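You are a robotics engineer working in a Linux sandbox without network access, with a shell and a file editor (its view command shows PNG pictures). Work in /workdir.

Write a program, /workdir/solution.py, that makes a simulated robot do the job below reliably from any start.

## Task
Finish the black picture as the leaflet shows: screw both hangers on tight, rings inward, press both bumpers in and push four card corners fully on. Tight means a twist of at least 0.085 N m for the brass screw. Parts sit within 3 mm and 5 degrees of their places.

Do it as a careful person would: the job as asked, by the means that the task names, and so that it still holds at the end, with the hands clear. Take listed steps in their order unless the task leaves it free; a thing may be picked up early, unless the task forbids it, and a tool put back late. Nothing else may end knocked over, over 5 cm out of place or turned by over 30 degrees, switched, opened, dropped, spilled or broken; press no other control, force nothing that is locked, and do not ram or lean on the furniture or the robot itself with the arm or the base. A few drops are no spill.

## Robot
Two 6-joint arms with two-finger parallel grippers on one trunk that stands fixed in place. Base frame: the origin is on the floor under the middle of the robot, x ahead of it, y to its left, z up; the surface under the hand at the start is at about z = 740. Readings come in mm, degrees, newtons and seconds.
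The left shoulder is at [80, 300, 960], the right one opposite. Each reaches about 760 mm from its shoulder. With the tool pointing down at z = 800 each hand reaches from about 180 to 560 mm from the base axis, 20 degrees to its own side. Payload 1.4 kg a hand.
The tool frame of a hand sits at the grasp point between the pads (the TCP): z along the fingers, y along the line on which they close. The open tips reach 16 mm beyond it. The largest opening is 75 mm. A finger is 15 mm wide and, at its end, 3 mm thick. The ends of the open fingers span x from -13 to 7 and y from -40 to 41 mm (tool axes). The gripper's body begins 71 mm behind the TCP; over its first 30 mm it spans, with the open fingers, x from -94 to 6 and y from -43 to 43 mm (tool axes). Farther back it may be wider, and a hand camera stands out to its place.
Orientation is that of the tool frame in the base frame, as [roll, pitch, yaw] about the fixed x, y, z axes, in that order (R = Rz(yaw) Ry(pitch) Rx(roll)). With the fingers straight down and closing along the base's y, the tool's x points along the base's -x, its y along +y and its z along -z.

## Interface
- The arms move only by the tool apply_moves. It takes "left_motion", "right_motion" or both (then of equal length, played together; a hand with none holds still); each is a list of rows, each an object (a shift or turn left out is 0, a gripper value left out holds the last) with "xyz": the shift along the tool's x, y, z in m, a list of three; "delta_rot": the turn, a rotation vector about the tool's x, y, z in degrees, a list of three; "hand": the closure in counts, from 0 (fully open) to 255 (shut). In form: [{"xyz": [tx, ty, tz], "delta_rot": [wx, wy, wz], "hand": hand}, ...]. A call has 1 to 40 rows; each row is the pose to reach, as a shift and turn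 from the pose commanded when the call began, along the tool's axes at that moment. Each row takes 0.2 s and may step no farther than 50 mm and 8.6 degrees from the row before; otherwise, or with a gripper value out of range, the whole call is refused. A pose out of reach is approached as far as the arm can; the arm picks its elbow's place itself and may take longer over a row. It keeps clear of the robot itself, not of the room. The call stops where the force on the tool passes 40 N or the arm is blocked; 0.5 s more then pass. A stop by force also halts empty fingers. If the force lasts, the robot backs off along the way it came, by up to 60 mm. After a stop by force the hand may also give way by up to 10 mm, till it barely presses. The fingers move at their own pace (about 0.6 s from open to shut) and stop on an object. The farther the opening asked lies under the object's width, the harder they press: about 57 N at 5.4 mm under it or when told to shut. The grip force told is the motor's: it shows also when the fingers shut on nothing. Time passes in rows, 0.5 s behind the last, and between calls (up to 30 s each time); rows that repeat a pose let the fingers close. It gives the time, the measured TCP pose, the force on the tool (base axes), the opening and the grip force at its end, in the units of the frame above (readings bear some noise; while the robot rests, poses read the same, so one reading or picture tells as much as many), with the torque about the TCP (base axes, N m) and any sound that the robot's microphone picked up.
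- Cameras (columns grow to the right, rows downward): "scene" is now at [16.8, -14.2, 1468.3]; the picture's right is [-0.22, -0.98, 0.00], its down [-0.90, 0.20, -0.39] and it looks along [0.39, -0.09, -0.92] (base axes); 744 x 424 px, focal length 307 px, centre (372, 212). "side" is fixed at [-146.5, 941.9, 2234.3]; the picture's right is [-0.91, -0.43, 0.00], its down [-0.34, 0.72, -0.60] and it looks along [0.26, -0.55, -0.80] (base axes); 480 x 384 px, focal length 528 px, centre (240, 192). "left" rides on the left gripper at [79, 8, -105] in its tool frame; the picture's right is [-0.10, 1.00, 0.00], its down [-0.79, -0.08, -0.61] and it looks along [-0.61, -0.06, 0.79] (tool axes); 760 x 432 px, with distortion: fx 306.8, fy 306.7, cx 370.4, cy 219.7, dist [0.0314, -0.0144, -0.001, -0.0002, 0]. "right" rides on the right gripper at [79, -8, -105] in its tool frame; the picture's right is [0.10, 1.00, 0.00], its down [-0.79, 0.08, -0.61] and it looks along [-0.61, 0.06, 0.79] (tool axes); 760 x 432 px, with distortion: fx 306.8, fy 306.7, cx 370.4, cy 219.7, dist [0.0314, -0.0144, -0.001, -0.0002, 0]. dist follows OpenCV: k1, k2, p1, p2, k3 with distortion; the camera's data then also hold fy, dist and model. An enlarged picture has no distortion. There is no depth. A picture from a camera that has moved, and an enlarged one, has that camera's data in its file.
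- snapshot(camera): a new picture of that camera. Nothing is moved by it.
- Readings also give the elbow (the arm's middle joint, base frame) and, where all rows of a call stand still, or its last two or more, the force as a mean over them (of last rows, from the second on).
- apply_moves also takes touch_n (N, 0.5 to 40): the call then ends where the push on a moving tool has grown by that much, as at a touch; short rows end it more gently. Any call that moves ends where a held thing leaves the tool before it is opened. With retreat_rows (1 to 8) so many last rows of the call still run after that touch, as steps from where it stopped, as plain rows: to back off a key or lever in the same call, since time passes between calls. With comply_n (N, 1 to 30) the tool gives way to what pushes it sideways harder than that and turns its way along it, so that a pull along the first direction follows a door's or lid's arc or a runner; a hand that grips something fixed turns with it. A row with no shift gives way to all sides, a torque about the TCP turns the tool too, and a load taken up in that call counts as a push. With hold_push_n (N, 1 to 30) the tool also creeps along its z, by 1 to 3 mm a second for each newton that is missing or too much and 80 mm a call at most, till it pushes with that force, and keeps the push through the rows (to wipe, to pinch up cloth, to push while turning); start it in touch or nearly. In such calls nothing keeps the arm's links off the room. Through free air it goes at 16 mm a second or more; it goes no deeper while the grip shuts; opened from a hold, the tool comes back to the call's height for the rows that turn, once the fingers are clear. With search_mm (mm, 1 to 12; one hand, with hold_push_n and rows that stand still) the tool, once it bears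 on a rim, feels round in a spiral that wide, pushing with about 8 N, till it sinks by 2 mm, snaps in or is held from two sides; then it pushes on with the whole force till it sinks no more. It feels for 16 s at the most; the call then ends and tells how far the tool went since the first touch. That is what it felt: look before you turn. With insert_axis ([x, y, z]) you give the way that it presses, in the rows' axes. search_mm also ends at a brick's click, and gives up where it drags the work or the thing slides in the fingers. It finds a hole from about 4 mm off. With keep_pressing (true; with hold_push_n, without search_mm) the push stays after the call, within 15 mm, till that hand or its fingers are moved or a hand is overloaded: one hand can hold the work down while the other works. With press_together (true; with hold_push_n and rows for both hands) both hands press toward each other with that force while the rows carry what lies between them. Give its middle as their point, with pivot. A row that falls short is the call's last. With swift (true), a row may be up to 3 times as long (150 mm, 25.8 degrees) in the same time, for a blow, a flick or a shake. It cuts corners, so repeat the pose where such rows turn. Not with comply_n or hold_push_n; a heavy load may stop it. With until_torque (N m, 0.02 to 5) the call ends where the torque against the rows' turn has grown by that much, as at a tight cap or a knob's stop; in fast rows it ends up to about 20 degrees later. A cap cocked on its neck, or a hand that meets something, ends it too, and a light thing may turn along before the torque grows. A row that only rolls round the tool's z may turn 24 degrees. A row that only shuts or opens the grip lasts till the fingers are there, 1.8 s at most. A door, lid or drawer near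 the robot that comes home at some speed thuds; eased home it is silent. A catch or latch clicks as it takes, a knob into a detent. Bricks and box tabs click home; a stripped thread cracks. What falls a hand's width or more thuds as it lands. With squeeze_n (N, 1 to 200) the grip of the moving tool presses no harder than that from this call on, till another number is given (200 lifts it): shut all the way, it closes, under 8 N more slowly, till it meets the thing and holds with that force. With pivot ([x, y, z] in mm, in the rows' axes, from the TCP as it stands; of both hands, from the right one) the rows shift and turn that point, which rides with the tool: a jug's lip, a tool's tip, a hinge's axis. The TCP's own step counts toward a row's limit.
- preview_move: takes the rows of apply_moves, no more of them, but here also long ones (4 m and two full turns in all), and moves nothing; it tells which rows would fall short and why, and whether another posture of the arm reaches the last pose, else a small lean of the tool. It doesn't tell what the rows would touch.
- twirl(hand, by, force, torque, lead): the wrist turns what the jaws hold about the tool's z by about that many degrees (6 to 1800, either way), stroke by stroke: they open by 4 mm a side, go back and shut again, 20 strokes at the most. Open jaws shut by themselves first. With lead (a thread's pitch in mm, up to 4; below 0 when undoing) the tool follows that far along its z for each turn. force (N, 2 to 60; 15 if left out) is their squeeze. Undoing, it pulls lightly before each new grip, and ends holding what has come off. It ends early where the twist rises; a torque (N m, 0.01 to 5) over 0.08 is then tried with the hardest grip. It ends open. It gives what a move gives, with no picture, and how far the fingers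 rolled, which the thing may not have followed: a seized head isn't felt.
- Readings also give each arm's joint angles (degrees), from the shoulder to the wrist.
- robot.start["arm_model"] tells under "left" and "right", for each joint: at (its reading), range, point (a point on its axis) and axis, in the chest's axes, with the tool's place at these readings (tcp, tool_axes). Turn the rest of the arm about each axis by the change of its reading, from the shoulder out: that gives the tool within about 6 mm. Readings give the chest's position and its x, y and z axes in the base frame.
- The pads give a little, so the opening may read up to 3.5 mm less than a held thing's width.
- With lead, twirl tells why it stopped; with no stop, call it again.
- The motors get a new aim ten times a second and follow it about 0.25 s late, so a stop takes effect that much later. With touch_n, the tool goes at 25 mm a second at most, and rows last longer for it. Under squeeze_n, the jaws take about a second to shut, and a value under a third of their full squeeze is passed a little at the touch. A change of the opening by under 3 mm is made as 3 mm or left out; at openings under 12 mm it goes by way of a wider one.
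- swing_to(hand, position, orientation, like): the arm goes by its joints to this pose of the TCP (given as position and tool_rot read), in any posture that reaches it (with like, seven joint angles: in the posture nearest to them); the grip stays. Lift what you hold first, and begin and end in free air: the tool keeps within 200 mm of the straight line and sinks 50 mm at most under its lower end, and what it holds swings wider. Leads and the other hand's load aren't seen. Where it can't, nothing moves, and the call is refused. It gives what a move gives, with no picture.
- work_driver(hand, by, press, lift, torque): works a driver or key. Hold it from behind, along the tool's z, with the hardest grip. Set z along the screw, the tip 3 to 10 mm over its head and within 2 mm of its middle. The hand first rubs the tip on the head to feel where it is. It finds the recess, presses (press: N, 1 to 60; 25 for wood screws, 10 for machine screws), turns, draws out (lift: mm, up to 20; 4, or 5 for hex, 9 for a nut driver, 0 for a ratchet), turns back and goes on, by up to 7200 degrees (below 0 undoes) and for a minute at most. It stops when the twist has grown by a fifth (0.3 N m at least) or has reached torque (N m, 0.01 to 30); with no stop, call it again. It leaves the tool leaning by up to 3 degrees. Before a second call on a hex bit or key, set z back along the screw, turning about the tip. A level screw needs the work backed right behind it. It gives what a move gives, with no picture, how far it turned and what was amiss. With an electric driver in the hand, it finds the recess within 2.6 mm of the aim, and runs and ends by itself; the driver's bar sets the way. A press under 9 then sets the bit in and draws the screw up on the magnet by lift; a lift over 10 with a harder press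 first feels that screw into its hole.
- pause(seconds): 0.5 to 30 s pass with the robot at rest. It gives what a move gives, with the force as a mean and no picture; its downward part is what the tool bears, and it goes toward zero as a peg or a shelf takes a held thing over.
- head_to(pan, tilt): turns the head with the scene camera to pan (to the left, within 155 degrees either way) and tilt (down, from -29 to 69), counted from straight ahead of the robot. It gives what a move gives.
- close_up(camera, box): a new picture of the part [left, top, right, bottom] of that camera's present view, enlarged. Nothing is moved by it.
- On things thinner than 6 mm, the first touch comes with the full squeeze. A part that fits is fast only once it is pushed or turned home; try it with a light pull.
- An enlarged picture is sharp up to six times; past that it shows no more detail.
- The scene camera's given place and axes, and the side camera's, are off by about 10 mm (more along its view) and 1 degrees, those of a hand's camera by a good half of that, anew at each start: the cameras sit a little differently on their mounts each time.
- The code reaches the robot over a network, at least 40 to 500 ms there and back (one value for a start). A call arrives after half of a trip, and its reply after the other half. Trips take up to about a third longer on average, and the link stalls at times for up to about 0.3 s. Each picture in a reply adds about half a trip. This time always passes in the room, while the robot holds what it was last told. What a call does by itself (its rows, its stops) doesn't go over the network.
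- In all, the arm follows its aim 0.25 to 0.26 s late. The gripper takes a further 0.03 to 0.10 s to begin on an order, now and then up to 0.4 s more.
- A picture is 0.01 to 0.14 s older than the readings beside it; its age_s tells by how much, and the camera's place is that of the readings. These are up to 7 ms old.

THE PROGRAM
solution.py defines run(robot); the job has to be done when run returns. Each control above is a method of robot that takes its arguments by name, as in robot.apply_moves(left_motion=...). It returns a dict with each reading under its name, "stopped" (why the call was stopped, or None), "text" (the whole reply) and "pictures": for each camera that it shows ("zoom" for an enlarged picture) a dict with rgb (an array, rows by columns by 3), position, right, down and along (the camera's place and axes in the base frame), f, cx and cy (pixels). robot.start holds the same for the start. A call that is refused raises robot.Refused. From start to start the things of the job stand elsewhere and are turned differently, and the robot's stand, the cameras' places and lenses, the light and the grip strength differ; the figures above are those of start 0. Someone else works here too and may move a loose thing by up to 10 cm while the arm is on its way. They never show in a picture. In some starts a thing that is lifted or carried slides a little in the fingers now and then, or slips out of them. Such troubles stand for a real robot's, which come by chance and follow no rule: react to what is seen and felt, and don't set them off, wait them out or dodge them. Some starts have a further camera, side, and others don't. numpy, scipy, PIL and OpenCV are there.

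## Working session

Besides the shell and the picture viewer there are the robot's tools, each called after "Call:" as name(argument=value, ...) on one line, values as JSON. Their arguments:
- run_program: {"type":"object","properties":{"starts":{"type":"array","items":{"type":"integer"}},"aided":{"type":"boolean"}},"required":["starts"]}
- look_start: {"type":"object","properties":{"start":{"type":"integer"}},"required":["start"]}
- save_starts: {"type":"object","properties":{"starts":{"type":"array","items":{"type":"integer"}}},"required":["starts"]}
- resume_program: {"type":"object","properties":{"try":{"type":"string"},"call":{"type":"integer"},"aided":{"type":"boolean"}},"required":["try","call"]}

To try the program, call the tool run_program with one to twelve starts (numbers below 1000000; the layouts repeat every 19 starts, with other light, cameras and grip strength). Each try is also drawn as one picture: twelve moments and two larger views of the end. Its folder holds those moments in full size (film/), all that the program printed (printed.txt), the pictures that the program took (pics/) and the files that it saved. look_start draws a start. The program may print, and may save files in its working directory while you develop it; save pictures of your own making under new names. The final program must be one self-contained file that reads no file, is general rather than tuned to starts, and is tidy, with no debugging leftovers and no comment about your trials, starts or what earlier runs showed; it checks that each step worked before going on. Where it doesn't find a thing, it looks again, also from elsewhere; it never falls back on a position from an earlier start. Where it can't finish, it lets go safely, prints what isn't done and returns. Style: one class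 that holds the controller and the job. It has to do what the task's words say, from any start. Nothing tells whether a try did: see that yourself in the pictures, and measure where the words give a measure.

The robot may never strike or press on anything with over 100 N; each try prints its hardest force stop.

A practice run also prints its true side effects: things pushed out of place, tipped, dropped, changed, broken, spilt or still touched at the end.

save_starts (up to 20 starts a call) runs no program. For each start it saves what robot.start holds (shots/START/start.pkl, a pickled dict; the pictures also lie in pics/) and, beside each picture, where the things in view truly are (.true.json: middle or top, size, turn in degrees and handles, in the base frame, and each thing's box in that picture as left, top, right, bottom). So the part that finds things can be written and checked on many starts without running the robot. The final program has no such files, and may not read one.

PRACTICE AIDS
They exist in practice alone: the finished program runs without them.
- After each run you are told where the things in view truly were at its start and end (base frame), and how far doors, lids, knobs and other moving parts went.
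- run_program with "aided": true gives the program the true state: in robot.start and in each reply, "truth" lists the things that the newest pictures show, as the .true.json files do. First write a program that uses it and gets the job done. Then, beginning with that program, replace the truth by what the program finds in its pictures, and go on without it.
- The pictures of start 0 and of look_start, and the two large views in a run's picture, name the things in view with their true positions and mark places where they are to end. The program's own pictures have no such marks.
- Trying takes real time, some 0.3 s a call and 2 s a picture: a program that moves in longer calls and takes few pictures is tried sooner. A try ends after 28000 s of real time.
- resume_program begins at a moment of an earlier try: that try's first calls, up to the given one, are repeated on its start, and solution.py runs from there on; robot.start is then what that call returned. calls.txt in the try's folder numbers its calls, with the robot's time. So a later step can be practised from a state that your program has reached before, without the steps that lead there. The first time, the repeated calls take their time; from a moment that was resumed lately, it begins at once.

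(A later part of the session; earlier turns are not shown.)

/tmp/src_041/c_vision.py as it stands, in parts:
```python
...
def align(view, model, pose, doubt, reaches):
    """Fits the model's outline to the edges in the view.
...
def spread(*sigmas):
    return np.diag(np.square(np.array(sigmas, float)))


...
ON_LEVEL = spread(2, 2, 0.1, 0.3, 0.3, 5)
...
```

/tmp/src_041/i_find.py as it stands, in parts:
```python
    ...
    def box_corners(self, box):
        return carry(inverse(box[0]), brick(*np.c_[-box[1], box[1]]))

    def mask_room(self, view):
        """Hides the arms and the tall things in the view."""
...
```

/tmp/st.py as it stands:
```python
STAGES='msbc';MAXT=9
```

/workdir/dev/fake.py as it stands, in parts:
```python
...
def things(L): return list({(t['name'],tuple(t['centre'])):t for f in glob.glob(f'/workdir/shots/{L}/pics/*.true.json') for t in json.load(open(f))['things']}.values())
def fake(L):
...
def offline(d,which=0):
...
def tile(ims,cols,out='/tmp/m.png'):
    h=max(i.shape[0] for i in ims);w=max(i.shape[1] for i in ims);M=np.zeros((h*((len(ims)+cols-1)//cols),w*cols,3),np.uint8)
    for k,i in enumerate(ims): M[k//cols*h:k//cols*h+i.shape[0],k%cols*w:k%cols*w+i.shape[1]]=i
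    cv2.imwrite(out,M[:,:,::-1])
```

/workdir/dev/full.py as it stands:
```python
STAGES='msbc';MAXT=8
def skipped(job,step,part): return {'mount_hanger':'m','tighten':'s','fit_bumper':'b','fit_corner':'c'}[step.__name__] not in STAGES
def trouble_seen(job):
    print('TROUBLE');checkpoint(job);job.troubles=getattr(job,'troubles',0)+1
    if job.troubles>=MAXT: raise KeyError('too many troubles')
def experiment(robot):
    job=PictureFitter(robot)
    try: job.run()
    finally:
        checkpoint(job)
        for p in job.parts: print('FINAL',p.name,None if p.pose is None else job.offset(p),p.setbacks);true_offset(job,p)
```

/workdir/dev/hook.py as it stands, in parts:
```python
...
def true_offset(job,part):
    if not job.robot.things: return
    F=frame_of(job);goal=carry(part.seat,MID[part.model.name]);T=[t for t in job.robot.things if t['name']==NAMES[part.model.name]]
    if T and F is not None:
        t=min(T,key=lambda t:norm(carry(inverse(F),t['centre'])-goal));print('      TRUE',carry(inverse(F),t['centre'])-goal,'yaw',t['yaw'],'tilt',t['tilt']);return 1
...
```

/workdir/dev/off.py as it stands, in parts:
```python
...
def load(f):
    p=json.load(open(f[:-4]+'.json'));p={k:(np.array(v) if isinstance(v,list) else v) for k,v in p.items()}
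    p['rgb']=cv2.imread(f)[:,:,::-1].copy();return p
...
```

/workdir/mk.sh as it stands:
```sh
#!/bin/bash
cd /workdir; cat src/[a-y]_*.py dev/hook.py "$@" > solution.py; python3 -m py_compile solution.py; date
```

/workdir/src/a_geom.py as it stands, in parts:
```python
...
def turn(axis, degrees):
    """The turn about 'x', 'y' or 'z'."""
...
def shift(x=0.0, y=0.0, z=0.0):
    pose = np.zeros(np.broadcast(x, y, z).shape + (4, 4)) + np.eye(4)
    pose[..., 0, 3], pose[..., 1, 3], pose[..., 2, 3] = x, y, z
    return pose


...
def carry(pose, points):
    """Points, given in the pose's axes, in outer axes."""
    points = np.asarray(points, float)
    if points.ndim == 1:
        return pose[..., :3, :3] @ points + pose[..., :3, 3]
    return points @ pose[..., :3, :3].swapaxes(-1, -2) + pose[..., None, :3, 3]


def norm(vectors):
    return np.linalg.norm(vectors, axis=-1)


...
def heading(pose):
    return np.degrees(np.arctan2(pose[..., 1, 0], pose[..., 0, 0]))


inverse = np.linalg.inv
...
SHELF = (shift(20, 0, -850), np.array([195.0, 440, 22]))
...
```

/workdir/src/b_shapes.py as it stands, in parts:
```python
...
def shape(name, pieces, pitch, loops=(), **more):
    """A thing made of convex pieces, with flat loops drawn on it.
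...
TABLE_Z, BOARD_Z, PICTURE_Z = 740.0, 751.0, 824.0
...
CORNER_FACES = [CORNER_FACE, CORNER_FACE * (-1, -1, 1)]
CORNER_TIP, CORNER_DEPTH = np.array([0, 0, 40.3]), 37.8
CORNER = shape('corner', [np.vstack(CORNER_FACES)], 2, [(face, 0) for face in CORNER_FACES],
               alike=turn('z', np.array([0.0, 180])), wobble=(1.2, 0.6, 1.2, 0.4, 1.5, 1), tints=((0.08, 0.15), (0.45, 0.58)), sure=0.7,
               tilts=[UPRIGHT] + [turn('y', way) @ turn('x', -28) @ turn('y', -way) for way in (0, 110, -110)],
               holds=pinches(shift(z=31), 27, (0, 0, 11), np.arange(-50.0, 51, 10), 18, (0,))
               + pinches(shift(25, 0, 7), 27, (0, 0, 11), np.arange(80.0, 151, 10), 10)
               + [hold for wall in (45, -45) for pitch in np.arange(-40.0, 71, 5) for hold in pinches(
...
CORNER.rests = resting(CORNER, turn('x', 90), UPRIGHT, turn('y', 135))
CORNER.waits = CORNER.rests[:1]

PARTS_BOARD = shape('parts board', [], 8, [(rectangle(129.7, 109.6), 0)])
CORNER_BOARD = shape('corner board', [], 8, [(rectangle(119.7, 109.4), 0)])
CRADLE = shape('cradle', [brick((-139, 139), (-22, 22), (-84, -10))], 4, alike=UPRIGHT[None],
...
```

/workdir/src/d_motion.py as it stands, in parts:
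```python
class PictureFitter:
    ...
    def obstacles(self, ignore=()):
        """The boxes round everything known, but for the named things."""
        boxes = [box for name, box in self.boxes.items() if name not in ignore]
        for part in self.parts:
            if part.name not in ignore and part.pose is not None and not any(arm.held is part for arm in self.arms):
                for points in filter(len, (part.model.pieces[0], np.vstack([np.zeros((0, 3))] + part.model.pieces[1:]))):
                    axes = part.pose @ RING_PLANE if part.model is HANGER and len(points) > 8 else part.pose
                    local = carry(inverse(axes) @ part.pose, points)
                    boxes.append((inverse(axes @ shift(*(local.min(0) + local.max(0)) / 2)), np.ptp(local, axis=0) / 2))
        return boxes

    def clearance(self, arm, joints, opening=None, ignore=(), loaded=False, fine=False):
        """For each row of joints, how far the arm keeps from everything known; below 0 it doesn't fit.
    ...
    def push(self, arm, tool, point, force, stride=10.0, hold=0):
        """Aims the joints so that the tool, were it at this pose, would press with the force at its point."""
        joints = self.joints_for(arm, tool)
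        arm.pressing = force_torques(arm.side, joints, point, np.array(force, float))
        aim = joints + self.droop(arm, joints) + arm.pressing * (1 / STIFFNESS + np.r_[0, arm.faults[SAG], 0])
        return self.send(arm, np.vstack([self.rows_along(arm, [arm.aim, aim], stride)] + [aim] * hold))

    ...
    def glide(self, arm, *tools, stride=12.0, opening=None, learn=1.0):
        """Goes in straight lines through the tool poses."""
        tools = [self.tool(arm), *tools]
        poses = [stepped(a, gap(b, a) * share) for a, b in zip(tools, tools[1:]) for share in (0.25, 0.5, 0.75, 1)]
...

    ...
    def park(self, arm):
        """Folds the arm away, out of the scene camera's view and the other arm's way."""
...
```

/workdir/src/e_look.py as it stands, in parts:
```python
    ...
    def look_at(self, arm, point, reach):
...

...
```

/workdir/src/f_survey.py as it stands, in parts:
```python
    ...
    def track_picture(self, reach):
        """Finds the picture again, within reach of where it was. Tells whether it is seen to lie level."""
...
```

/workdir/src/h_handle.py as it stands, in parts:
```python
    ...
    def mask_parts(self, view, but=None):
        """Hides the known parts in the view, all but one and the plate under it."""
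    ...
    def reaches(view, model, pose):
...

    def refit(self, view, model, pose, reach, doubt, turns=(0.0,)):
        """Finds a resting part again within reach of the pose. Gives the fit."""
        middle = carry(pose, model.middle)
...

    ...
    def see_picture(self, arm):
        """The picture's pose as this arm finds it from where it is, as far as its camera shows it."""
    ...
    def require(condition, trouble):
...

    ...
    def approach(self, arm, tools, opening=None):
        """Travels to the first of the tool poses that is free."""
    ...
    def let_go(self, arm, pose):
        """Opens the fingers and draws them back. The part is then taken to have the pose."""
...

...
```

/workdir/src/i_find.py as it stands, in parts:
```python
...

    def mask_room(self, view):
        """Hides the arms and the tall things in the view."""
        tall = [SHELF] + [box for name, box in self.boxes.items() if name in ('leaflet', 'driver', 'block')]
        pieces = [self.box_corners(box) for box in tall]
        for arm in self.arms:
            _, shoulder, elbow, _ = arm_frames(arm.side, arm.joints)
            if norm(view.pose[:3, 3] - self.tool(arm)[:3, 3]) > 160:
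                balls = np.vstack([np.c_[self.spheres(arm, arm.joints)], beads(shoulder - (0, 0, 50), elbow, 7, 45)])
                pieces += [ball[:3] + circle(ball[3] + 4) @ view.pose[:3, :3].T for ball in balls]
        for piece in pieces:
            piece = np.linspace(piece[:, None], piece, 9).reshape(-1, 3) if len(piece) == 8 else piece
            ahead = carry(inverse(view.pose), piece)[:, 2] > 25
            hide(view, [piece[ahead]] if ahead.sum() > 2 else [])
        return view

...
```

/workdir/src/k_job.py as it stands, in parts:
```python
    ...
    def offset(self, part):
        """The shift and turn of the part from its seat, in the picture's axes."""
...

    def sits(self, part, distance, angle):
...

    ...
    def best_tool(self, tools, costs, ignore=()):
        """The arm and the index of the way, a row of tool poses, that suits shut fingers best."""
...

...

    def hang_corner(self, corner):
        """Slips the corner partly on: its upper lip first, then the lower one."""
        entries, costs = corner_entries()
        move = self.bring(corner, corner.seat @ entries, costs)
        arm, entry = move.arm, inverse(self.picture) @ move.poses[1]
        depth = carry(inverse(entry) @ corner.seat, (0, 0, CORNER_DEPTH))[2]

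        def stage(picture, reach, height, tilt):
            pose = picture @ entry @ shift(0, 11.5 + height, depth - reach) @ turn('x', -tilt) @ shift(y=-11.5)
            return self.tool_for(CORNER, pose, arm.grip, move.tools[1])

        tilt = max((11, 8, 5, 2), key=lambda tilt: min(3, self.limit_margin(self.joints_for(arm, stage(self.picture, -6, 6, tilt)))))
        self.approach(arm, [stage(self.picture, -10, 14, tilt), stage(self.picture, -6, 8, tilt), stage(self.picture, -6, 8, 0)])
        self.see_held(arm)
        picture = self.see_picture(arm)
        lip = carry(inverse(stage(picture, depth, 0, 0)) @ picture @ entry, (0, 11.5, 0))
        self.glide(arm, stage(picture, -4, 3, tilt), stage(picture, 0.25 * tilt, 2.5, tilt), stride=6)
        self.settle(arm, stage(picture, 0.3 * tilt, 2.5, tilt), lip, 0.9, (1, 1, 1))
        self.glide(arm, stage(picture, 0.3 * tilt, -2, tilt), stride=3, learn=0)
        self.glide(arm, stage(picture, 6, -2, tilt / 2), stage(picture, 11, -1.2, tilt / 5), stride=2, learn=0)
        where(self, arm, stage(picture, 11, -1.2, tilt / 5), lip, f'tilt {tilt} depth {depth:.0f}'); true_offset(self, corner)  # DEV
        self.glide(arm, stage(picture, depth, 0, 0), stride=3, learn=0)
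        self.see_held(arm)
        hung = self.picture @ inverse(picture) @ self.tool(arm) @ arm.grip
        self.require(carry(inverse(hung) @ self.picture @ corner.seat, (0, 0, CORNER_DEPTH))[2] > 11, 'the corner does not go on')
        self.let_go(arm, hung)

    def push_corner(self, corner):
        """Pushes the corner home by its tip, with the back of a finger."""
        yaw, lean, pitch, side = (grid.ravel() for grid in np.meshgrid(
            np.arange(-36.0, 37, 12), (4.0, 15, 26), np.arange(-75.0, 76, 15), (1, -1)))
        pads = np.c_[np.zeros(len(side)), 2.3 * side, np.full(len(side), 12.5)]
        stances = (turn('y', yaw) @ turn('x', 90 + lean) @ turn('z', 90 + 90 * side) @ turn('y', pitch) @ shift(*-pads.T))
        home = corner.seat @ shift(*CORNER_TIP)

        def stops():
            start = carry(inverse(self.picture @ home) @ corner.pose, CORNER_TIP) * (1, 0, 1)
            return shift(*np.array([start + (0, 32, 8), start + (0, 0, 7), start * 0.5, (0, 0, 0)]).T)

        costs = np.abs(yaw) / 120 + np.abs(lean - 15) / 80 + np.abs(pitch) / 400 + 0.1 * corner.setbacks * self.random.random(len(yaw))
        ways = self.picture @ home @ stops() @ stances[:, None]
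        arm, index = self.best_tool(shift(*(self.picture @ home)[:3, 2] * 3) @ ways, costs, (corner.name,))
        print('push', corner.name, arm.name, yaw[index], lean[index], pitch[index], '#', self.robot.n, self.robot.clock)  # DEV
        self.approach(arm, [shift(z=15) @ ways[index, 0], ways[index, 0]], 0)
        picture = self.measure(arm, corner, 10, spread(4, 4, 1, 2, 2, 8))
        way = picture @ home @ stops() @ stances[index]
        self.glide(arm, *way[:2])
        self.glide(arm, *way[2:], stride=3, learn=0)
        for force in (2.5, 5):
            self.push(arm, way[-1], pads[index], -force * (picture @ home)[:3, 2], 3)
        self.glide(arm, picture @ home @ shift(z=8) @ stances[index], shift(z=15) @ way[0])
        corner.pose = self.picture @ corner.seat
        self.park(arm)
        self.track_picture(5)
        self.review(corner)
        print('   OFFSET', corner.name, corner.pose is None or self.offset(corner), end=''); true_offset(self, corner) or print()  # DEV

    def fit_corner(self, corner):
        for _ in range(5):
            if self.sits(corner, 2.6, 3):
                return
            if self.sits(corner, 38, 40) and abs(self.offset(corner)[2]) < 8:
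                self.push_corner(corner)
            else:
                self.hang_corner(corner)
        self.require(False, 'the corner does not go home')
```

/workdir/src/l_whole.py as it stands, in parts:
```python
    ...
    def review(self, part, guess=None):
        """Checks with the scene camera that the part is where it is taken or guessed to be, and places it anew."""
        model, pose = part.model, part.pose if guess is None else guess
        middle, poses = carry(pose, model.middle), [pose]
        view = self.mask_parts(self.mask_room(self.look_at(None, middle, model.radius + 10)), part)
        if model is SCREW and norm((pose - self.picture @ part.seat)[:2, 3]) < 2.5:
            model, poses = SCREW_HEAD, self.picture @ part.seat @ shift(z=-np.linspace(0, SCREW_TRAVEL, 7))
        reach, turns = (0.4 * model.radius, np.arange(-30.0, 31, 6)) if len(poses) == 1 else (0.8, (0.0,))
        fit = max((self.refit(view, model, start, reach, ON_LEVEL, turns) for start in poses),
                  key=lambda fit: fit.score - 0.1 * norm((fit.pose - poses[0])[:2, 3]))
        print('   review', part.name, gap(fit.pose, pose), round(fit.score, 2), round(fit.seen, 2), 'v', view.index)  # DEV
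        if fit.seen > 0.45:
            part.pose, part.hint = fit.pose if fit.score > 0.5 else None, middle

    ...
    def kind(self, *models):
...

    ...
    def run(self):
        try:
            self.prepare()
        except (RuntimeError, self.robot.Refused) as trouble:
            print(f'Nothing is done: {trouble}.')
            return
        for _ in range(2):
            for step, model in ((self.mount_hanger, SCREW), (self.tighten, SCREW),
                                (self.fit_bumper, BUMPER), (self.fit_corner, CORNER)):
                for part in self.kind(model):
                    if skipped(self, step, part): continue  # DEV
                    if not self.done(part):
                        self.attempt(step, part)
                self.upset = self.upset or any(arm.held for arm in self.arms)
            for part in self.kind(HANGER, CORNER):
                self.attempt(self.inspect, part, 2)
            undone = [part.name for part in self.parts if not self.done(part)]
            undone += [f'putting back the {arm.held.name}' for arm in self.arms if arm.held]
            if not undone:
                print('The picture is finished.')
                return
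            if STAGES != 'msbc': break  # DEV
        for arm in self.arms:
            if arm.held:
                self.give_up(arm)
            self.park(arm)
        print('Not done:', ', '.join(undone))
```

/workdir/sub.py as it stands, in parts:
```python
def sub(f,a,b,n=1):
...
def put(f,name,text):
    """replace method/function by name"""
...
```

```bash
cd /workdir && python3 - <<'E'
exec(open('/workdir/sub.py').read())
sub('b',"""CORNER.waits = CORNER.rests[:1]
""","""CORNER.waits = CORNER.rests[:1]
CORNER_TOP = shape('corner face', [], 2, CORNER.loops)
CORNER_LIP = shape('corner lip', [], 2, [(face[::2] * (1, 1, 0.001), 0) for face in CORNER_FACES])
""")
sub('k',"""    def hang_corner(self, corner):""",'''    def hangs(self, part):
        return part.model is CORNER and self.sits(part, 42, 45) and abs(self.offset(part)[2]) < 8

    def bite(self, corner, pose):
        """How deep the picture reaches into the corner at this pose."""
        return carry(inverse(pose) @ self.picture @ corner.seat, (0, 0, CORNER_DEPTH))[2]

    def check_seat(self, corner):
        """Looks with the scene camera whether and how a corner hangs on this one's seat."""
        start = self.picture @ corner.seat @ shift(z=14)
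        view = self.mask_parts(self.mask_room(self.look_at(None, carry(start, CORNER.middle), 60)), corner)
        level = self.refit(view, CORNER_TOP, start, 26, ON_LEVEL, np.arange(-36.0, 37, 4))
        drooping = align(view, CORNER_TOP, level.pose, spread(2, 2, 1.5, 4, 4, 3), self.reaches(view, CORNER_TOP, start))
        fit = drooping if drooping.score > level.score + 0.1 else level
        lip = align(view, CORNER_LIP, fit.pose, spread(1, 1, 1, 1, 1, 1), (3, 2))
        if fit.score > 0.6 and lip.score > 0.45 and fit.seen > 0.6 and self.bite(corner, fit.pose) > 4:
            corner.pose = fit.pose
        elif self.hangs(corner) and fit.seen > 0.6:
            corner.pose, corner.hint = None, start[:3, 3]
        print('   SEAT', corner.name, np.round([level.score, drooping.score, lip.score, fit.seen], 2), self.hangs(corner) and self.offset(corner), 'v', view.index, end=''); true_offset(self, corner) or print()  # DEV

    def stand_back(self, arm, corner):
        """Clears the view and looks how the corner hangs."""
        self.park(arm)
        self.require(self.track_picture(5), 'the picture has moved')
        self.check_seat(corner)
        self.require(corner.pose is not None, 'the corner has come off')

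    def hang_corner(self, corner):''')
sub('k',"""        self.require(carry(inverse(hung) @ self.picture @ corner.seat, (0, 0, CORNER_DEPTH))[2] > 11, 'the corner does not go on')
        self.let_go(arm, hung)
""","""        self.require(self.bite(corner, hung) > 11, 'the corner does not go on')
        self.let_go(arm, hung)
        self.stand_back(arm, corner)
""")
put('k','push_corner','''
    def push_corner(self, corner, urge):
        """Pushes the corner home by its tip with the back of a finger, facing the way that the tip has to go.

        The more urge, the more that counts against an easy stance, and the harder it pushes.
        """
        yaw, lean, pitch, side = (grid.ravel() for grid in np.meshgrid(
            np.arange(-42.0, 43, 6), (-8.0, -2, 4, 15, 26), np.arange(-75.0, 76, 7.5), (1, -1)))
        pads = np.c_[np.zeros(len(side)), 2.3 * side, np.full(len(side), 12.5)]
        stances = (turn('y', yaw) @ shift(yaw / 12, 0, 0.3 * np.maximum(11 - lean, 0)) @ turn('x', 90 + lean)
                   @ turn('z', 90 + 90 * side) @ turn('y', pitch) @ shift(*-pads.T))
        home, outward = corner.seat @ shift(*CORNER_TIP), turn('y', yaw)[:, :3, 2]
        tip = inverse(self.picture @ home) @ corner.pose @ shift(*CORNER_TIP)
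        start = tip[:3, 3] * (1, 0, 1)
        stops = np.array([start + (0, 32, 0) + 9 * outward, start + 8 * outward, start / 2 + 0 * outward, 0 * outward, 8 * outward])
        ways = home @ shift(*stops.T) @ stances[:, None]
        skew, course = np.degrees(np.arctan2(tip[0, 2:], tip[2, 2:] + (0, 2)))
        costs = urge * np.abs(yaw - np.clip(course, -42, 42)) / 90 + np.abs(lean - 15) / 80 + np.abs(pitch) / 400
        costs += np.maximum(np.abs(yaw - skew) - 42, 0) / 10 + 0.1 * self.setbacks * self.random.random(len(yaw))
        arm, index = self.best_tool(self.picture @ ways[:, [0, 1, 4]], 1 - np.exp(-costs), (corner.name,))
        print('push', corner.name, arm.name, yaw[index], lean[index], pitch[index], 'course', round(course), '#', self.robot.n, self.robot.clock)  # DEV
        self.approach(arm, shift(z=np.array([15.0, 0])) @ self.picture @ ways[index, 0], 0)
        picture = self.see_picture(arm)
        way = picture @ ways[index]
        self.glide(arm, *way[:2])
        self.glide(arm, *way[2:4], stride=3, learn=0)
        for force in (2.5, min(4 + urge, 7)):
            self.push(arm, way[3], pads[index], -force * (picture @ home)[:3, :3] @ outward[index], 3)
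        self.glide(arm, way[4], shift(z=15) @ way[0])
        corner.pose = self.picture @ corner.seat
        self.stand_back(arm, corner)
''')
put('k','fit_corner','''
    def fit_corner(self, corner):
        if not self.hangs(corner):
            self.hang_corner(corner)
        for urge in (1, 2, 3, 4):
            if self.sits(corner, 2.2 + 0.2 * self.setbacks, 3):
                return
            self.push_corner(corner, urge)
        self.require(self.sits(corner, 2.6, 3), 'the corner does not go home')
''')
sub('l',"""        for part in self.parts:
            if part.pose is not None and not part.tight and norm(hands - part.pose[:3, 3]).min() < 110:
                self.review(part)
            if part.pose is None and norm(part.hint - carry(self.picture @ part.seat, part.model.middle)) < 35:
                self.review(part, self.picture @ part.seat)
""","""        for part in self.parts:
            seat = carry(self.picture @ part.seat, part.model.middle)
            if part.pose is not None and not part.tight and norm(hands - part.pose[:3, 3]).min() < 110:
                self.review(part)
            if part.model is CORNER and (part.pose is None or part.pose[2, 3] < PICTURE_Z - 30 and norm(hands - seat).min() < 110):
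                self.check_seat(part)
            elif part.pose is None and norm(part.hint - seat) < 35:
                self.review(part, self.picture @ part.seat)
""")
sub('l',"""        model, pose = part.model, part.pose if guess is None else guess
""","""        if self.hangs(part):
            return self.check_seat(part)
        model, pose = part.model, part.pose if guess is None else guess
""")
E
grep -n "def shift" -A8 src/a_geom.py; cat > dev/t65.py <<'E'
exec(open('/workdir/dev/fake.py').read())
for d in ('042_start42','042_start58','042_start48','041_start39'):
    job,get=offline(d,-1);V=pickle.load(open(f'runs/{d}/views.pkl','rb'));job.robot.things=[]
    for a in job.arms: a.joints=a.rest;a.held=None
    I=[i for i in range(get.n) if V[i]['by']=='track_picture']
    for i in {'042_start42':[179,213],'042_start58':[203,223,294],'042_start48':[256],'041_start39':[88]}[d]:
        job.look_at=lambda *a:get(i)
        for c in job.kind(CORNER): c.pose=None
        for c in job.kind(CORNER):
            job.check_seat(c)
            if c.pose is not None and not job.sits(c,2.2,3):
                def stop(*a): raise KeyError
                job.approach=stop
                for u in (1,2,3):
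                    t=time.time()
                    try: job.push_corner(c,u)
                    except KeyError: pass
                print(time.time()-t)
E
python3 dev/t65.py
```

```text
31:def shift(x=0.0, y=0.0, z=0.0):
32-    pose = np.zeros(np.broadcast(x, y, z).shape + (4, 4)) + np.eye(4)
33-    pose[..., 0, 3], pose[..., 1, 3], pose[..., 2, 3] = x, y, z
34-    return pose
35-
36-
37-def pose_of(position, axes):
38-    pose = shift(*position)
39-    pose[:3, :3] = Rotation.from_matrix(axes).as_matrix()
   SEAT upper left corner [0.76 0.79 0.92 1.  ] [ 0.88 25.05 -0.03 -0.05  0.01 18.47] v 1179
push upper left corner left 36.0 15.0 -45.0 course 59 # 0 0
push upper left corner left 42.0 26.0 -37.5 course 59 # 0 0
push upper left corner left 42.0 26.0 -37.5 course 59 # 0 0
0.13984394073486328
   SEAT upper right corner [0.6  0.6  0.17 1.  ] False v 1179
   SEAT lower left corner [0.62 0.61 0.16 1.  ] False v 1179
   SEAT lower right corner [0.59 0.59 0.2  1.  ] False v 1179
   SEAT upper left corner [0.77 0.8  0.93 1.  ] [ 4.19 13.12 -0.03 -0.05  0.01 23.21] v 1213
push upper left corner left 36.0 15.0 -45.0 course 64 # 0 0
push upper left corner left 42.0 26.0 -37.5 course 64 # 0 0
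push upper left corner left 42.0 26.0 -37.5 course 64 # 0 0
0.14231657981872559
   SEAT upper right corner [0.63 0.63 0.22 1.  ] False v 1213
   SEAT lower left corner [0.45 0.44 0.62 1.  ] False v 1213
   SEAT lower right corner [0.61 0.62 0.18 1.  ] False v 1213
   SEAT upper left corner [0.88 0.88 0.95 1.  ] [ 5.13  9.06 -0.02 -0.02  0.08 19.88] v 1203
push upper left corner left 42.0 15.0 -37.5 course 60 # 0 0
push upper left corner left 42.0 15.0 -37.5 course 60 # 0 0
push upper left corner left 42.0 15.0 -37.5 course 60 # 0 0
0.19593310356140137
   SEAT upper right corner [0.4  0.4  0.08 1.  ] False v 1203
   SEAT lower left corner [0.59 0.59 0.06 1.  ] False v 1203
   SEAT lower right corner [0.58 0.58 0.09 1.  ] False v 1203
   SEAT upper left corner [0.94 0.94 0.96 1.  ] [ 1.05  0.78 -0.03 -0.01  0.02  1.74] v 1223
   SEAT upper right corner [0.82 0.81 0.84 0.49] False v 1223
   SEAT lower left corner [0.59 0.59 0.08 1.  ] False v 1223
   SEAT lower right corner [0.57 0.57 0.07 1.  ] False v 1223
   SEAT upper left corner [0.94 0.93 0.96 1.  ] [ 0.83  1.33 -0.02  0.    0.03  2.27] v 1294
   SEAT upper right corner [0.83 0.81 0.83 0.57] False v 1294
   SEAT lower left corner [0.95 0.96 0.96 1.  ] [-0.82  0.33  0.01  0.01  0.03 -0.03] v 1294
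   SEAT lower right corner [0.93 0.92 0.94 1.  ] [-1.51 -0.81  0.01  0.03  0.05  1.74] v 1294
   SEAT upper left corner [0.92 0.93 0.93 1.  ] [-0.05  0.33 -0.03 -0.03  0.08  0.17] v 1256
   SEAT upper right corner [0.88 0.85 0.77 1.  ] [-0.02 -0.06 -0.02  0.02  0.02 -0.12] v 1256
   SEAT lower left corner [0.93 0.94 0.97 1.  ] [-0.83  0.09  0.   -0.03  0.06 -0.03] v 1256
   SEAT lower right corner [0.92 0.93 0.95 1.  ] [-0.67 -0.28  0.    0.02  0.06  0.07] v 1256
   SEAT upper left corner [0.56 0.57 0.98 1.  ] False v 1088
   SEAT upper right corner [0.35 0.37 0.2  0.92] False v 1088
   SEAT lower left corner [0.63 0.63 0.2  1.  ] False v 1088
   SEAT lower right corner [0.39 0.39 0.23 1.  ] False v 1088
```

```bash
cd /workdir && grep "review upper right" runs/042_start58/out.txt | head -3; cat > dev/t67.py <<'E'
exec(open('/workdir/dev/fake.py').read())
job,get=offline('042_start58',-1)
v=job.mask_room(get(294));im=v.image.copy();im[v.hidden>0]*=.5
w=job.mask_room(get(0));w.pose=job.scene_pose;im2=w.image.copy();im2[w.hidden>0]*=.5
print(job.leaflet.score,job.leaflet.pose[:3,3],heading(job.leaflet.pose),[t for t in things(1) if 'leaflet' in t['name']])
tile([im,im2],2)
E
python3 dev/t67.py
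```

```text
   review upper right corner [10.91 -4.24  0.03  0.01  0.   20.  ] 0.57 0.56 v 224
   review upper right corner [ 9.82 -4.27  0.03 -0.   -0.01 17.97] 0.55 0.57 v 228
   review upper right corner [ 8.36 -4.09  0.03  0.01 -0.   15.03] 0.57 0.58 v 232
0.8420010406084585 [741.94   1.69 741.13] -19.192918120872587 []
```

View /tmp/m.png

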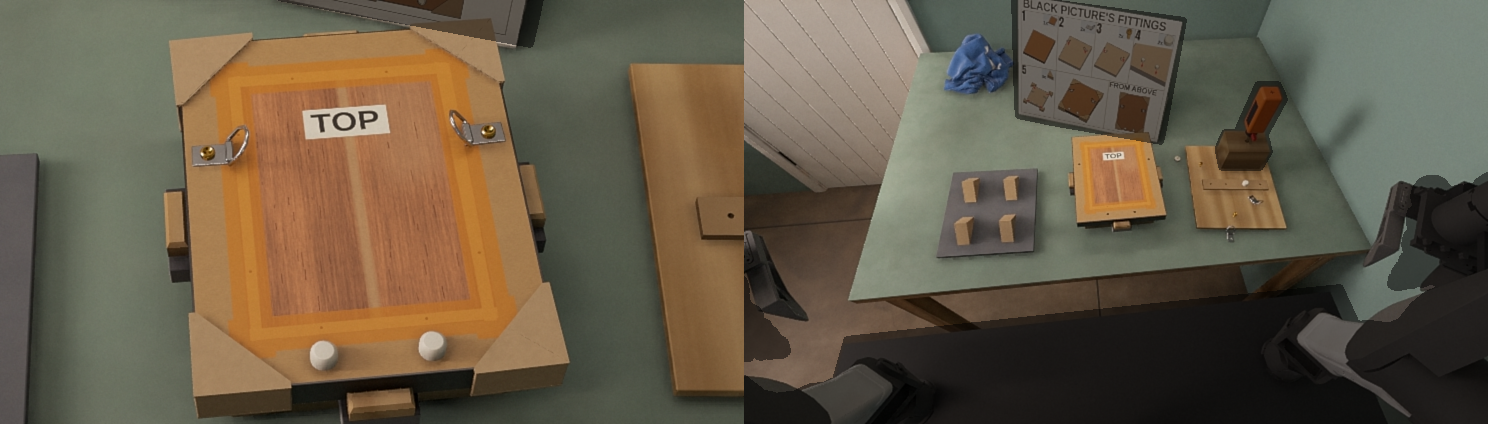

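```bash
cd /workdir && python3 - <<'E'
exec(open('/workdir/sub.py').read())
sub('i',"""    def mask_room(self, view):
        \"\"\"Hides the arms and the tall things in the view.\"\"\"
        tall = [SHELF] + [box for name, box in self.boxes.items() if name in ('leaflet', 'driver', 'block')]
        pieces = [self.box_corners(box) for box in tall]
""","""    def mask_room(self, view, tall=('leaflet', 'driver', 'block')):
        \"\"\"Hides the robot and the tall things in the view.\"\"\"
        pieces = [self.box_corners(box) for box in [SHELF] + [box for name, box in self.boxes.items() if name in tall]]
""")
sub('k',"carry(start, CORNER.middle), 60)), corner)","carry(start, CORNER.middle), 60), ()), corner)")
E
nproc; echo "STAGES='msbc';MAXT=10" > /tmp/st.py; ./mk.sh dev/full.py /tmp/st.py
```

```text
2
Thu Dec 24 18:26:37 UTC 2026
```

Call:
run_program(starts=[57,62,63,64], aided=true)

```text
start 57: the program ran to its end; ended at 975 s after 386 calls; force stops 0; side effects: none; picture: runs/043_start57/film.png
truly, at the start (base frame, mm): corner protector middle [275.0, 308.0, 754.0], turned 175.0 degrees; corner protector middle [267.0, 208.0, 754.0], turned 175.0 degrees; corner protector middle [382.0, 199.0, 754.0], turned 175.0 degrees; corner protector middle [391.0, 298.0, 754.0], turned 175.0 degrees; strap hanger middle [227.0, -336.0, 762.0], turned 23.0 degrees; strap hanger middle [274.0, -434.0, 762.0], turned 14.0 degrees; brass screw middle [311.0, -306.0, 759.0], turned 37.0 degrees; wall bumper middle [441.0, -325.0, 759.0], turned -62.0 degrees; brass screw middle [408.0, -333.0, 759.0], turned 83.0 degrees; wall bumper middle [249.0, -518.0, 748.0], turned -101.0 degrees; electric cross screwdriver middle [430.0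, -410.0, 910.0], turned -90.0 degrees; way bar (green end pushed in: it drives in; red: o middle [425.0, -410.0, 859.0], slid to 5.0 (shut -5.0, open 5.0); corner board middle [329.0, 253.0, 745.0], turned -95.0 degrees; black picture frame middle [350.0, -66.0, 813.0], turned -90.0 degrees; electric cross screwdriver shaft middle [430.0, -411.0, 806.0], turned to -0.0 degrees (shut 0.0, open 360.0); hanger board middle [345.0, -381.0, 748.0], turned -90.0 degrees
truly, at the end (base frame, mm): corner protector middle [275.0, 308.0, 754.0], turned 175.0 degrees; corner protector middle [267.0, 208.0, 754.0], turned 175.0 degrees; corner protector middle [382.0, 199.0, 754.0], turned 175.0 degrees; corner protector middle [391.0, 298.0, 754.0], turned 175.0 degrees; strap hanger middle [401.0, -167.0, 751.0], turned -27.0 degrees; strap hanger middle [386.0, 9.0, 835.0], turned -89.0 degrees; brass screw middle [385.0, 19.0, 821.0], turned 21.0 degrees; wall bumper middle [441.0, -325.0, 759.0], turned -62.0 degrees; brass screw middle [406.0, -339.0, 754.0], turned 53.0 degrees; black picture frame middle [350.0, -66.0, 813.0], turned -90.0 degrees; picture cradle middle [350.0, -66.0, 777.0], turned -90.0 degrees; hanger leaflet middle [669.0, -67.0, 873.0], turned -100.0 degrees; electric cross screwdriver middle [427.0, -411.0, 910.0], turned -91.0 degrees; way bar (green end pushed in: it drives in; red: o middle [423.0, -411.0, 859.0], slid to 5.0 (shut -5.0, open 5.0); corner board middle [329.0, 253.0, 745.0], turned -95.0 degrees; hanger board middle [345.0, -381.0, 748.0], turned -90.0 degrees
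truly, parts that move: way bar (green end pushed in: it drives in; red: o slides from -5 (shut) to 5 (open) mm: 5 at the start, 5 to 5 on the way, 5 at the end; electric cross screwdriver shaft turns from 0 (shut) to 360 (open) degrees: -0 at the start, -2328.6 to 0.1 on the way, -2328.6 at the end
EXC

start 62: the program ran to its end; ended at 1290 s after 693 calls; force stops 0; side effects: none; picture: runs/043_start62/film.png
truly, at the start (base frame, mm): corner protector middle [498.0, 294.0, 754.0], turned 177.0 degrees; corner protector middle [493.0, 195.0, 754.0], turned 177.0 degrees; corner protector middle [609.0, 189.0, 754.0], turned 177.0 degrees; corner protector middle [614.0, 289.0, 754.0], turned 177.0 degrees; strap hanger middle [385.0, -353.0, 751.0], turned 156.0 degrees; strap hanger middle [480.0, -432.0, 762.0], turned -90.0 degrees; brass screw middle [572.0, -299.0, 759.0], turned -37.0 degrees; wall bumper middle [445.0, -346.0, 759.0], turned -121.0 degrees; brass screw middle [498.0, -364.0, 759.0], turned -97.0 degrees; wall bumper middle [453.0, -477.0, 759.0], turned -49.0 degrees; corner board middle [554.0, 242.0, 745.0], turned -93.0 degrees; electric cross screwdriver middle [639.0, -426.0, 910.0], turned -90.0 degrees; hanger board middle [555.0, -397.0, 748.0], turned -90.0 degrees; way bar (green end pushed in: it drives in; red: o middle [635.0, -427.0, 859.0], slid to 5.0 (shut -5.0, open 5.0)
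truly, at the end (base frame, mm): corner protector middle [610.0, -141.0, 813.0], turned 180.0 degrees; corner protector middle [408.0, -140.0, 813.0], turned 0.0 degrees; corner protector middle [409.0, 12.0, 813.0], turned 0.0 degrees; corner protector middle [611.0, 11.0, 813.0], turned 180.0 degrees; strap hanger middle [544.0, -139.0, 835.0], turned 90.0 degrees; strap hanger middle [545.0, 11.0, 835.0], turned -90.0 degrees; brass screw middle [544.0, -150.0, 821.0], turned -22.0 degrees; wall bumper middle [399.0, -94.0, 826.0], turned -87.0 degrees; brass screw middle [545.0, 20.0, 821.0], turned -63.0 degrees; wall bumper middle [399.0, -34.0, 826.0], turned 41.0 degrees
truly, parts that move: way bar (green end pushed in: it drives in; red: o slides from -5 (shut) to 5 (open) mm: 5 at the start, 5 to 5 on the way, 5 at the end; electric cross screwdriver shaft turns from 0 (shut) to 360 (open) degrees: 0 at the start, -4663.8 to 0 on the way, -4663.8 at the end

start 63: the program ran to its end; ended at 1307 s after 715 calls; force stops 0; side effects: none; picture: runs/043_start63/film.png
truly, at the start (base frame, mm): corner protector middle [300.0, 246.0, 754.0], turned -179.0 degrees; corner protector middle [303.0, 146.0, 754.0], turned -179.0 degrees; corner protector middle [419.0, 149.0, 754.0], turned -179.0 degrees; corner protector middle [416.0, 249.0, 754.0], turned -179.0 degrees; strap hanger middle [254.0, -409.0, 762.0], turned 90.0 degrees; strap hanger middle [193.0, -391.0, 751.0], turned -180.0 degrees; brass screw middle [347.0, -548.0, 748.0], turned 61.0 degrees; wall bumper middle [202.0, -462.0, 748.0], turned -49.0 degrees; brass screw middle [368.0, -375.0, 759.0], turned 164.0 degrees; wall bumper middle [397.0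, -343.0, 759.0], turned -171.0 degrees; electric cross screwdriver middle [430.0, -460.0, 910.0], turned -90.0 degrees; way bar (green end pushed in: it drives in; red: o middle [425.0, -460.0, 859.0], slid to 5.0 (shut -5.0, open 5.0); black picture frame middle [350.0, -116.0, 813.0], turned -90.0 degrees; corner board middle [360.0, 197.0, 745.0], turned -89.0 degrees; hanger board middle [345.0, -431.0, 748.0], turned -90.0 degrees; electric cross screwdriver shaft middle [430.0, -461.0, 806.0], turned to -0.0 degrees (shut 0.0, open 360.0)
truly, at the end (base frame, mm): corner protector middle [250.0, -41.0, 813.0], turned -90.0 degrees; corner protector middle [250.0, -193.0, 813.0], turned 0.0 degrees; corner protector middle [451.0, -40.0, 813.0], turned -180.0 degrees; corner protector middle [452.0, -192.0, 813.0], turned 90.0 degrees; strap hanger middle [386.0, -42.0, 835.0], turned -87.0 degrees; strap hanger middle [386.0, -192.0, 835.0], turned 90.0 degrees; brass screw middle [386.0, -202.0, 821.0], turned 176.0 degrees; wall bumper middle [241.0, -147.0, 826.0], turned -38.0 degrees; wall bumper middle [241.0, -87.0, 826.0], turned -123.0 degrees; electric cross screwdriver middle [430.0, -459.0, 910.0], turned -90.0 degrees; way bar (green end pushed in: it drives in; red: o middle [425.0, -460.0, 859.0], slid to 5.0 (shut -5.0, open 5.0); hanger board middle [345.0, -431.0, 748.0], turned -90.0 degrees; electric cross screwdriver shaft middle [430.0, -461.0, 806.0], turned to -4441.8 degrees (shut 0.0, open 360.0); tool block middle [430.0, -461.0, 786.0], turned -90.0 degrees; black picture frame middle [351.0, -117.0, 813.0], turned -90.0 degrees; corner board middle [360.0, 197.0, 745.0], turned -89.0 degrees
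truly, parts that move: way bar (green end pushed in: it drives in; red: o slides from -5 (shut) to 5 (open) mm: 5 at the start, 5 to 5 on the way, 5 at the end; electric cross screwdriver shaft turns from 0 (shut) to 360 (open) degrees: -0 at the start, -4441.8 to -0 on the way, -4441.8 at the end

start 64: the program ran to its end; ended at 1750 s after 1162 calls; force stops 0; side effects: none; picture: runs/043_start64/film.png
truly, at the start (base frame, mm): corner protector middle [444.0, 352.0, 754.0], turned 171.0 degrees; corner protector middle [428.0, 254.0, 754.0], turned 171.0 degrees; corner protector middle [543.0, 236.0, 754.0], turned 171.0 degrees; corner protector middle [558.0, 334.0, 754.0], turned 171.0 degrees; strap hanger middle [518.0, -380.0, 762.0], turned -85.0 degrees; strap hanger middle [371.0, -273.0, 762.0], turned 164.0 degrees; brass screw middle [586.0, -251.0, 759.0], turned -40.0 degrees; wall bumper middle [369.0, -366.0, 759.0], turned 49.0 degrees; brass screw middle [451.0, -370.0, 759.0], turned -9.0 degrees; wall bumper middle [517.0, -266.0, 759.0], turned -170.0 degrees; corner board middle [493.0, 294.0, 745.0], turned -99.0 degrees; electric cross screwdriver middle [580.0, -360.0, 910.0], turned -90.0 degrees; way bar (green end pushed in: it drives in; red: o middle [575.0, -360.0, 859.0], slid to 5.0 (shut -5.0, open 5.0); hanger board middle [495.0, -331.0, 748.0], turned -90.0 degrees; electric cross screwdriver shaft middle [580.0, -360.0, 806.0], turned to -0.0 degrees (shut 0.0, open 360.0); black picture frame middle [500.0, -16.0, 813.0], turned -90.0 degrees
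truly, at the end (base frame, mm): corner protector middle [444.0, 352.0, 754.0], turned 171.0 degrees; corner protector middle [428.0, 254.0, 754.0], turned 171.0 degrees; corner protector middle [543.0, 236.0, 754.0], turned 171.0 degrees; corner protector middle [558.0, 334.0, 754.0], turned 171.0 degrees; strap hanger middle [459.0, -15.0, 835.0], turned 81.0 degrees; strap hanger middle [534.0, -91.0, 835.0], turned 90.0 degrees; brass screw middle [586.0, -251.0, 759.0], turned -40.0 degrees; brass screw middle [535.0, -101.0, 831.0], turned 47.0 degrees; wall bumper middle [517.0, -266.0, 759.0], turned -170.0 degrees; black picture frame middle [500.0, -16.0, 813.0], turned -90.0 degrees; picture cradle middle [500.0, -16.0, 777.0], turned -90.0 degrees; hanger board middle [495.0, -331.0, 748.0], turned -90.0 degrees; way bar (green end pushed in: it drives in; red: o middle [574.0, -360.0, 859.0], slid to 5.0 (shut -5.0, open 5.0); electric cross screwdriver middle [579.0, -360.0, 910.0], turned -90.0 degrees; electric cross screwdriver shaft middle [580.0, -360.0, 806.0], turned to 0.0 degrees (shut 0.0, open 360.0); corner board middle [493.0, 294.0, 745.0], turned -99.0 degrees
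truly, parts that move: way bar (green end pushed in: it drives in; red: o slides from -5 (shut) to 5 (open) mm: 5 at the start, 5 to 5 on the way, 5 at the end; electric cross screwdriver shaft turns from 0 (shut) to 360 (open) degrees: -0 at the start, -0 to -0 on the way, 0 at the end
EXC
```

```bash
cd /workdir; for s in 57 62 63 64; do echo == $s; grep -nE "^STEP|^[a-z ]+: |finished|^wall" runs/043_start$s/out.txt | cut -c1-100; done
```

```text
== 57
36:STEP draw_picture cradle # 43 87.7
37:STEP mount_hanger left screw # 43 87.7
105:STEP mount_hanger right screw # 148 230.9
145:right screw: the hanger is not where it was
149:right screw: the load has left the hand
162:STEP mount_hanger right screw # 215 315.0
165:right screw: the hanger is not where it was
180:STEP mount_hanger right screw # 228 388.5
184:right screw: the hanger is not where it was
206:STEP mount_hanger right screw # 245 446.5
210:right screw: the hanger is not where it was
227:STEP mount_hanger right screw # 262 527.0
231:right screw: the hanger is not where it was
251:STEP tighten left screw # 279 608.7
294:STEP tighten right screw # 333 763.4
295:right screw: the screw is not in its hole
303:STEP tighten right screw # 352 801.4
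307:right screw: the hanger is not where it was
325:STEP tighten right screw # 368 817.6
329:right screw: the hanger is not where it was
347:STEP tighten right screw # 384 903.5
350:right screw: the hanger is not where it was
401:    try: experiment(spy)
404:    try: job.run()
416:wall 1816.224238395691 cpu 498.558967703 views 205
== 62
22:STEP draw_picture cradle # 45 118.4
28:STEP mount_hanger left screw # 83 176.4
32:left screw: the hanger is not where it was
44:STEP mount_hanger left screw # 101 191.6
107:STEP mount_hanger right screw # 188 382.7
161:STEP tighten left screw # 257 481.7
206:STEP tighten right screw # 305 575.1
252:STEP fit_bumper left bumper # 382 711.0
283:STEP fit_bumper right bumper # 426 783.7
305:STEP fit_corner upper left corner # 461 839.1
330:STEP fit_corner upper right corner # 515 941.0
359:STEP fit_corner lower left corner # 580 1075.2
384:STEP fit_corner lower right corner # 635 1183.2
409:STEP inspect left hanger # 687 1285.8
411:STEP inspect right hanger # 688 1285.8
413:STEP inspect upper left corner # 689 1285.8
415:STEP inspect upper right corner # 690 1285.8
417:STEP inspect lower left corner # 691 1285.8
419:STEP inspect lower right corner # 692 1285.8
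421:The picture is finished.
443:wall 2325.699659347534 cpu 157.474764373 views 253
== 63
24:STEP draw_picture cradle # 45 130.4
25:STEP mount_hanger left screw # 45 130.4
102:STEP mount_hanger right screw # 136 251.7
103:right screw: no hanger is found that a hand can take to its place
113:STEP mount_hanger right screw # 168 362.9
116:right screw: the hanger is not where it was
124:STEP mount_hanger right screw # 184 405.9
206:STEP tighten left screw # 317 607.5
246:STEP tighten right screw # 366 696.9
289:STEP fit_bumper left bumper # 418 796.9
317:STEP fit_bumper right bumper # 461 857.2
339:STEP fit_corner upper left corner # 492 903.1
364:STEP fit_corner upper right corner # 542 994.5
389:STEP fit_corner lower left corner # 597 1091.1
414:STEP fit_corner lower right corner # 645 1179.2
443:STEP inspect left hanger # 709 1304.4
445:STEP inspect right hanger # 710 1304.4
447:STEP inspect upper left corner # 711 1304.4
449:STEP inspect upper right corner # 712 1304.4
451:STEP inspect lower left corner # 713 1304.4
453:STEP inspect lower right corner # 714 1304.4
455:The picture is finished.
477:wall 2413.9004595279694 cpu 224.998649378 views 297
== 64
17:STEP draw_picture cradle # 45 116.3
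18:STEP mount_hanger left screw # 45 116.3
45:left screw: the hanger is not where it was
57:STEP mount_hanger left screw # 99 180.1
107:left screw: the hanger does not come to lie as needed
121:STEP mount_hanger left screw # 257 447.5
171:left screw: the hanger does not come to lie as needed
176:STEP mount_hanger left screw # 392 680.4
226:left screw: the hanger does not come to lie as needed
231:STEP mount_hanger left screw # 520 863.5
281:left screw: the hanger does not come to lie as needed
286:STEP mount_hanger left screw # 649 1041.5
319:left screw: the fingers do not get to the hanger
327:STEP mount_hanger right screw # 747 1170.5
332:right screw: the fingers do not get to the hanger
338:STEP mount_hanger right screw # 764 1201.8
406:STEP tighten left screw # 855 1309.0
418:left screw: the hanger is not where it was
427:STEP tighten left screw # 884 1363.1
477:left screw: the hanger does not come to lie as needed
482:STEP tighten left screw # 1016 1559.1
532:left screw: the hanger does not come to lie as needed
578:    try: experiment(spy)
581:    try: job.run()
593:wall 2762.8863866329193 cpu 370.917120753 views 377
```

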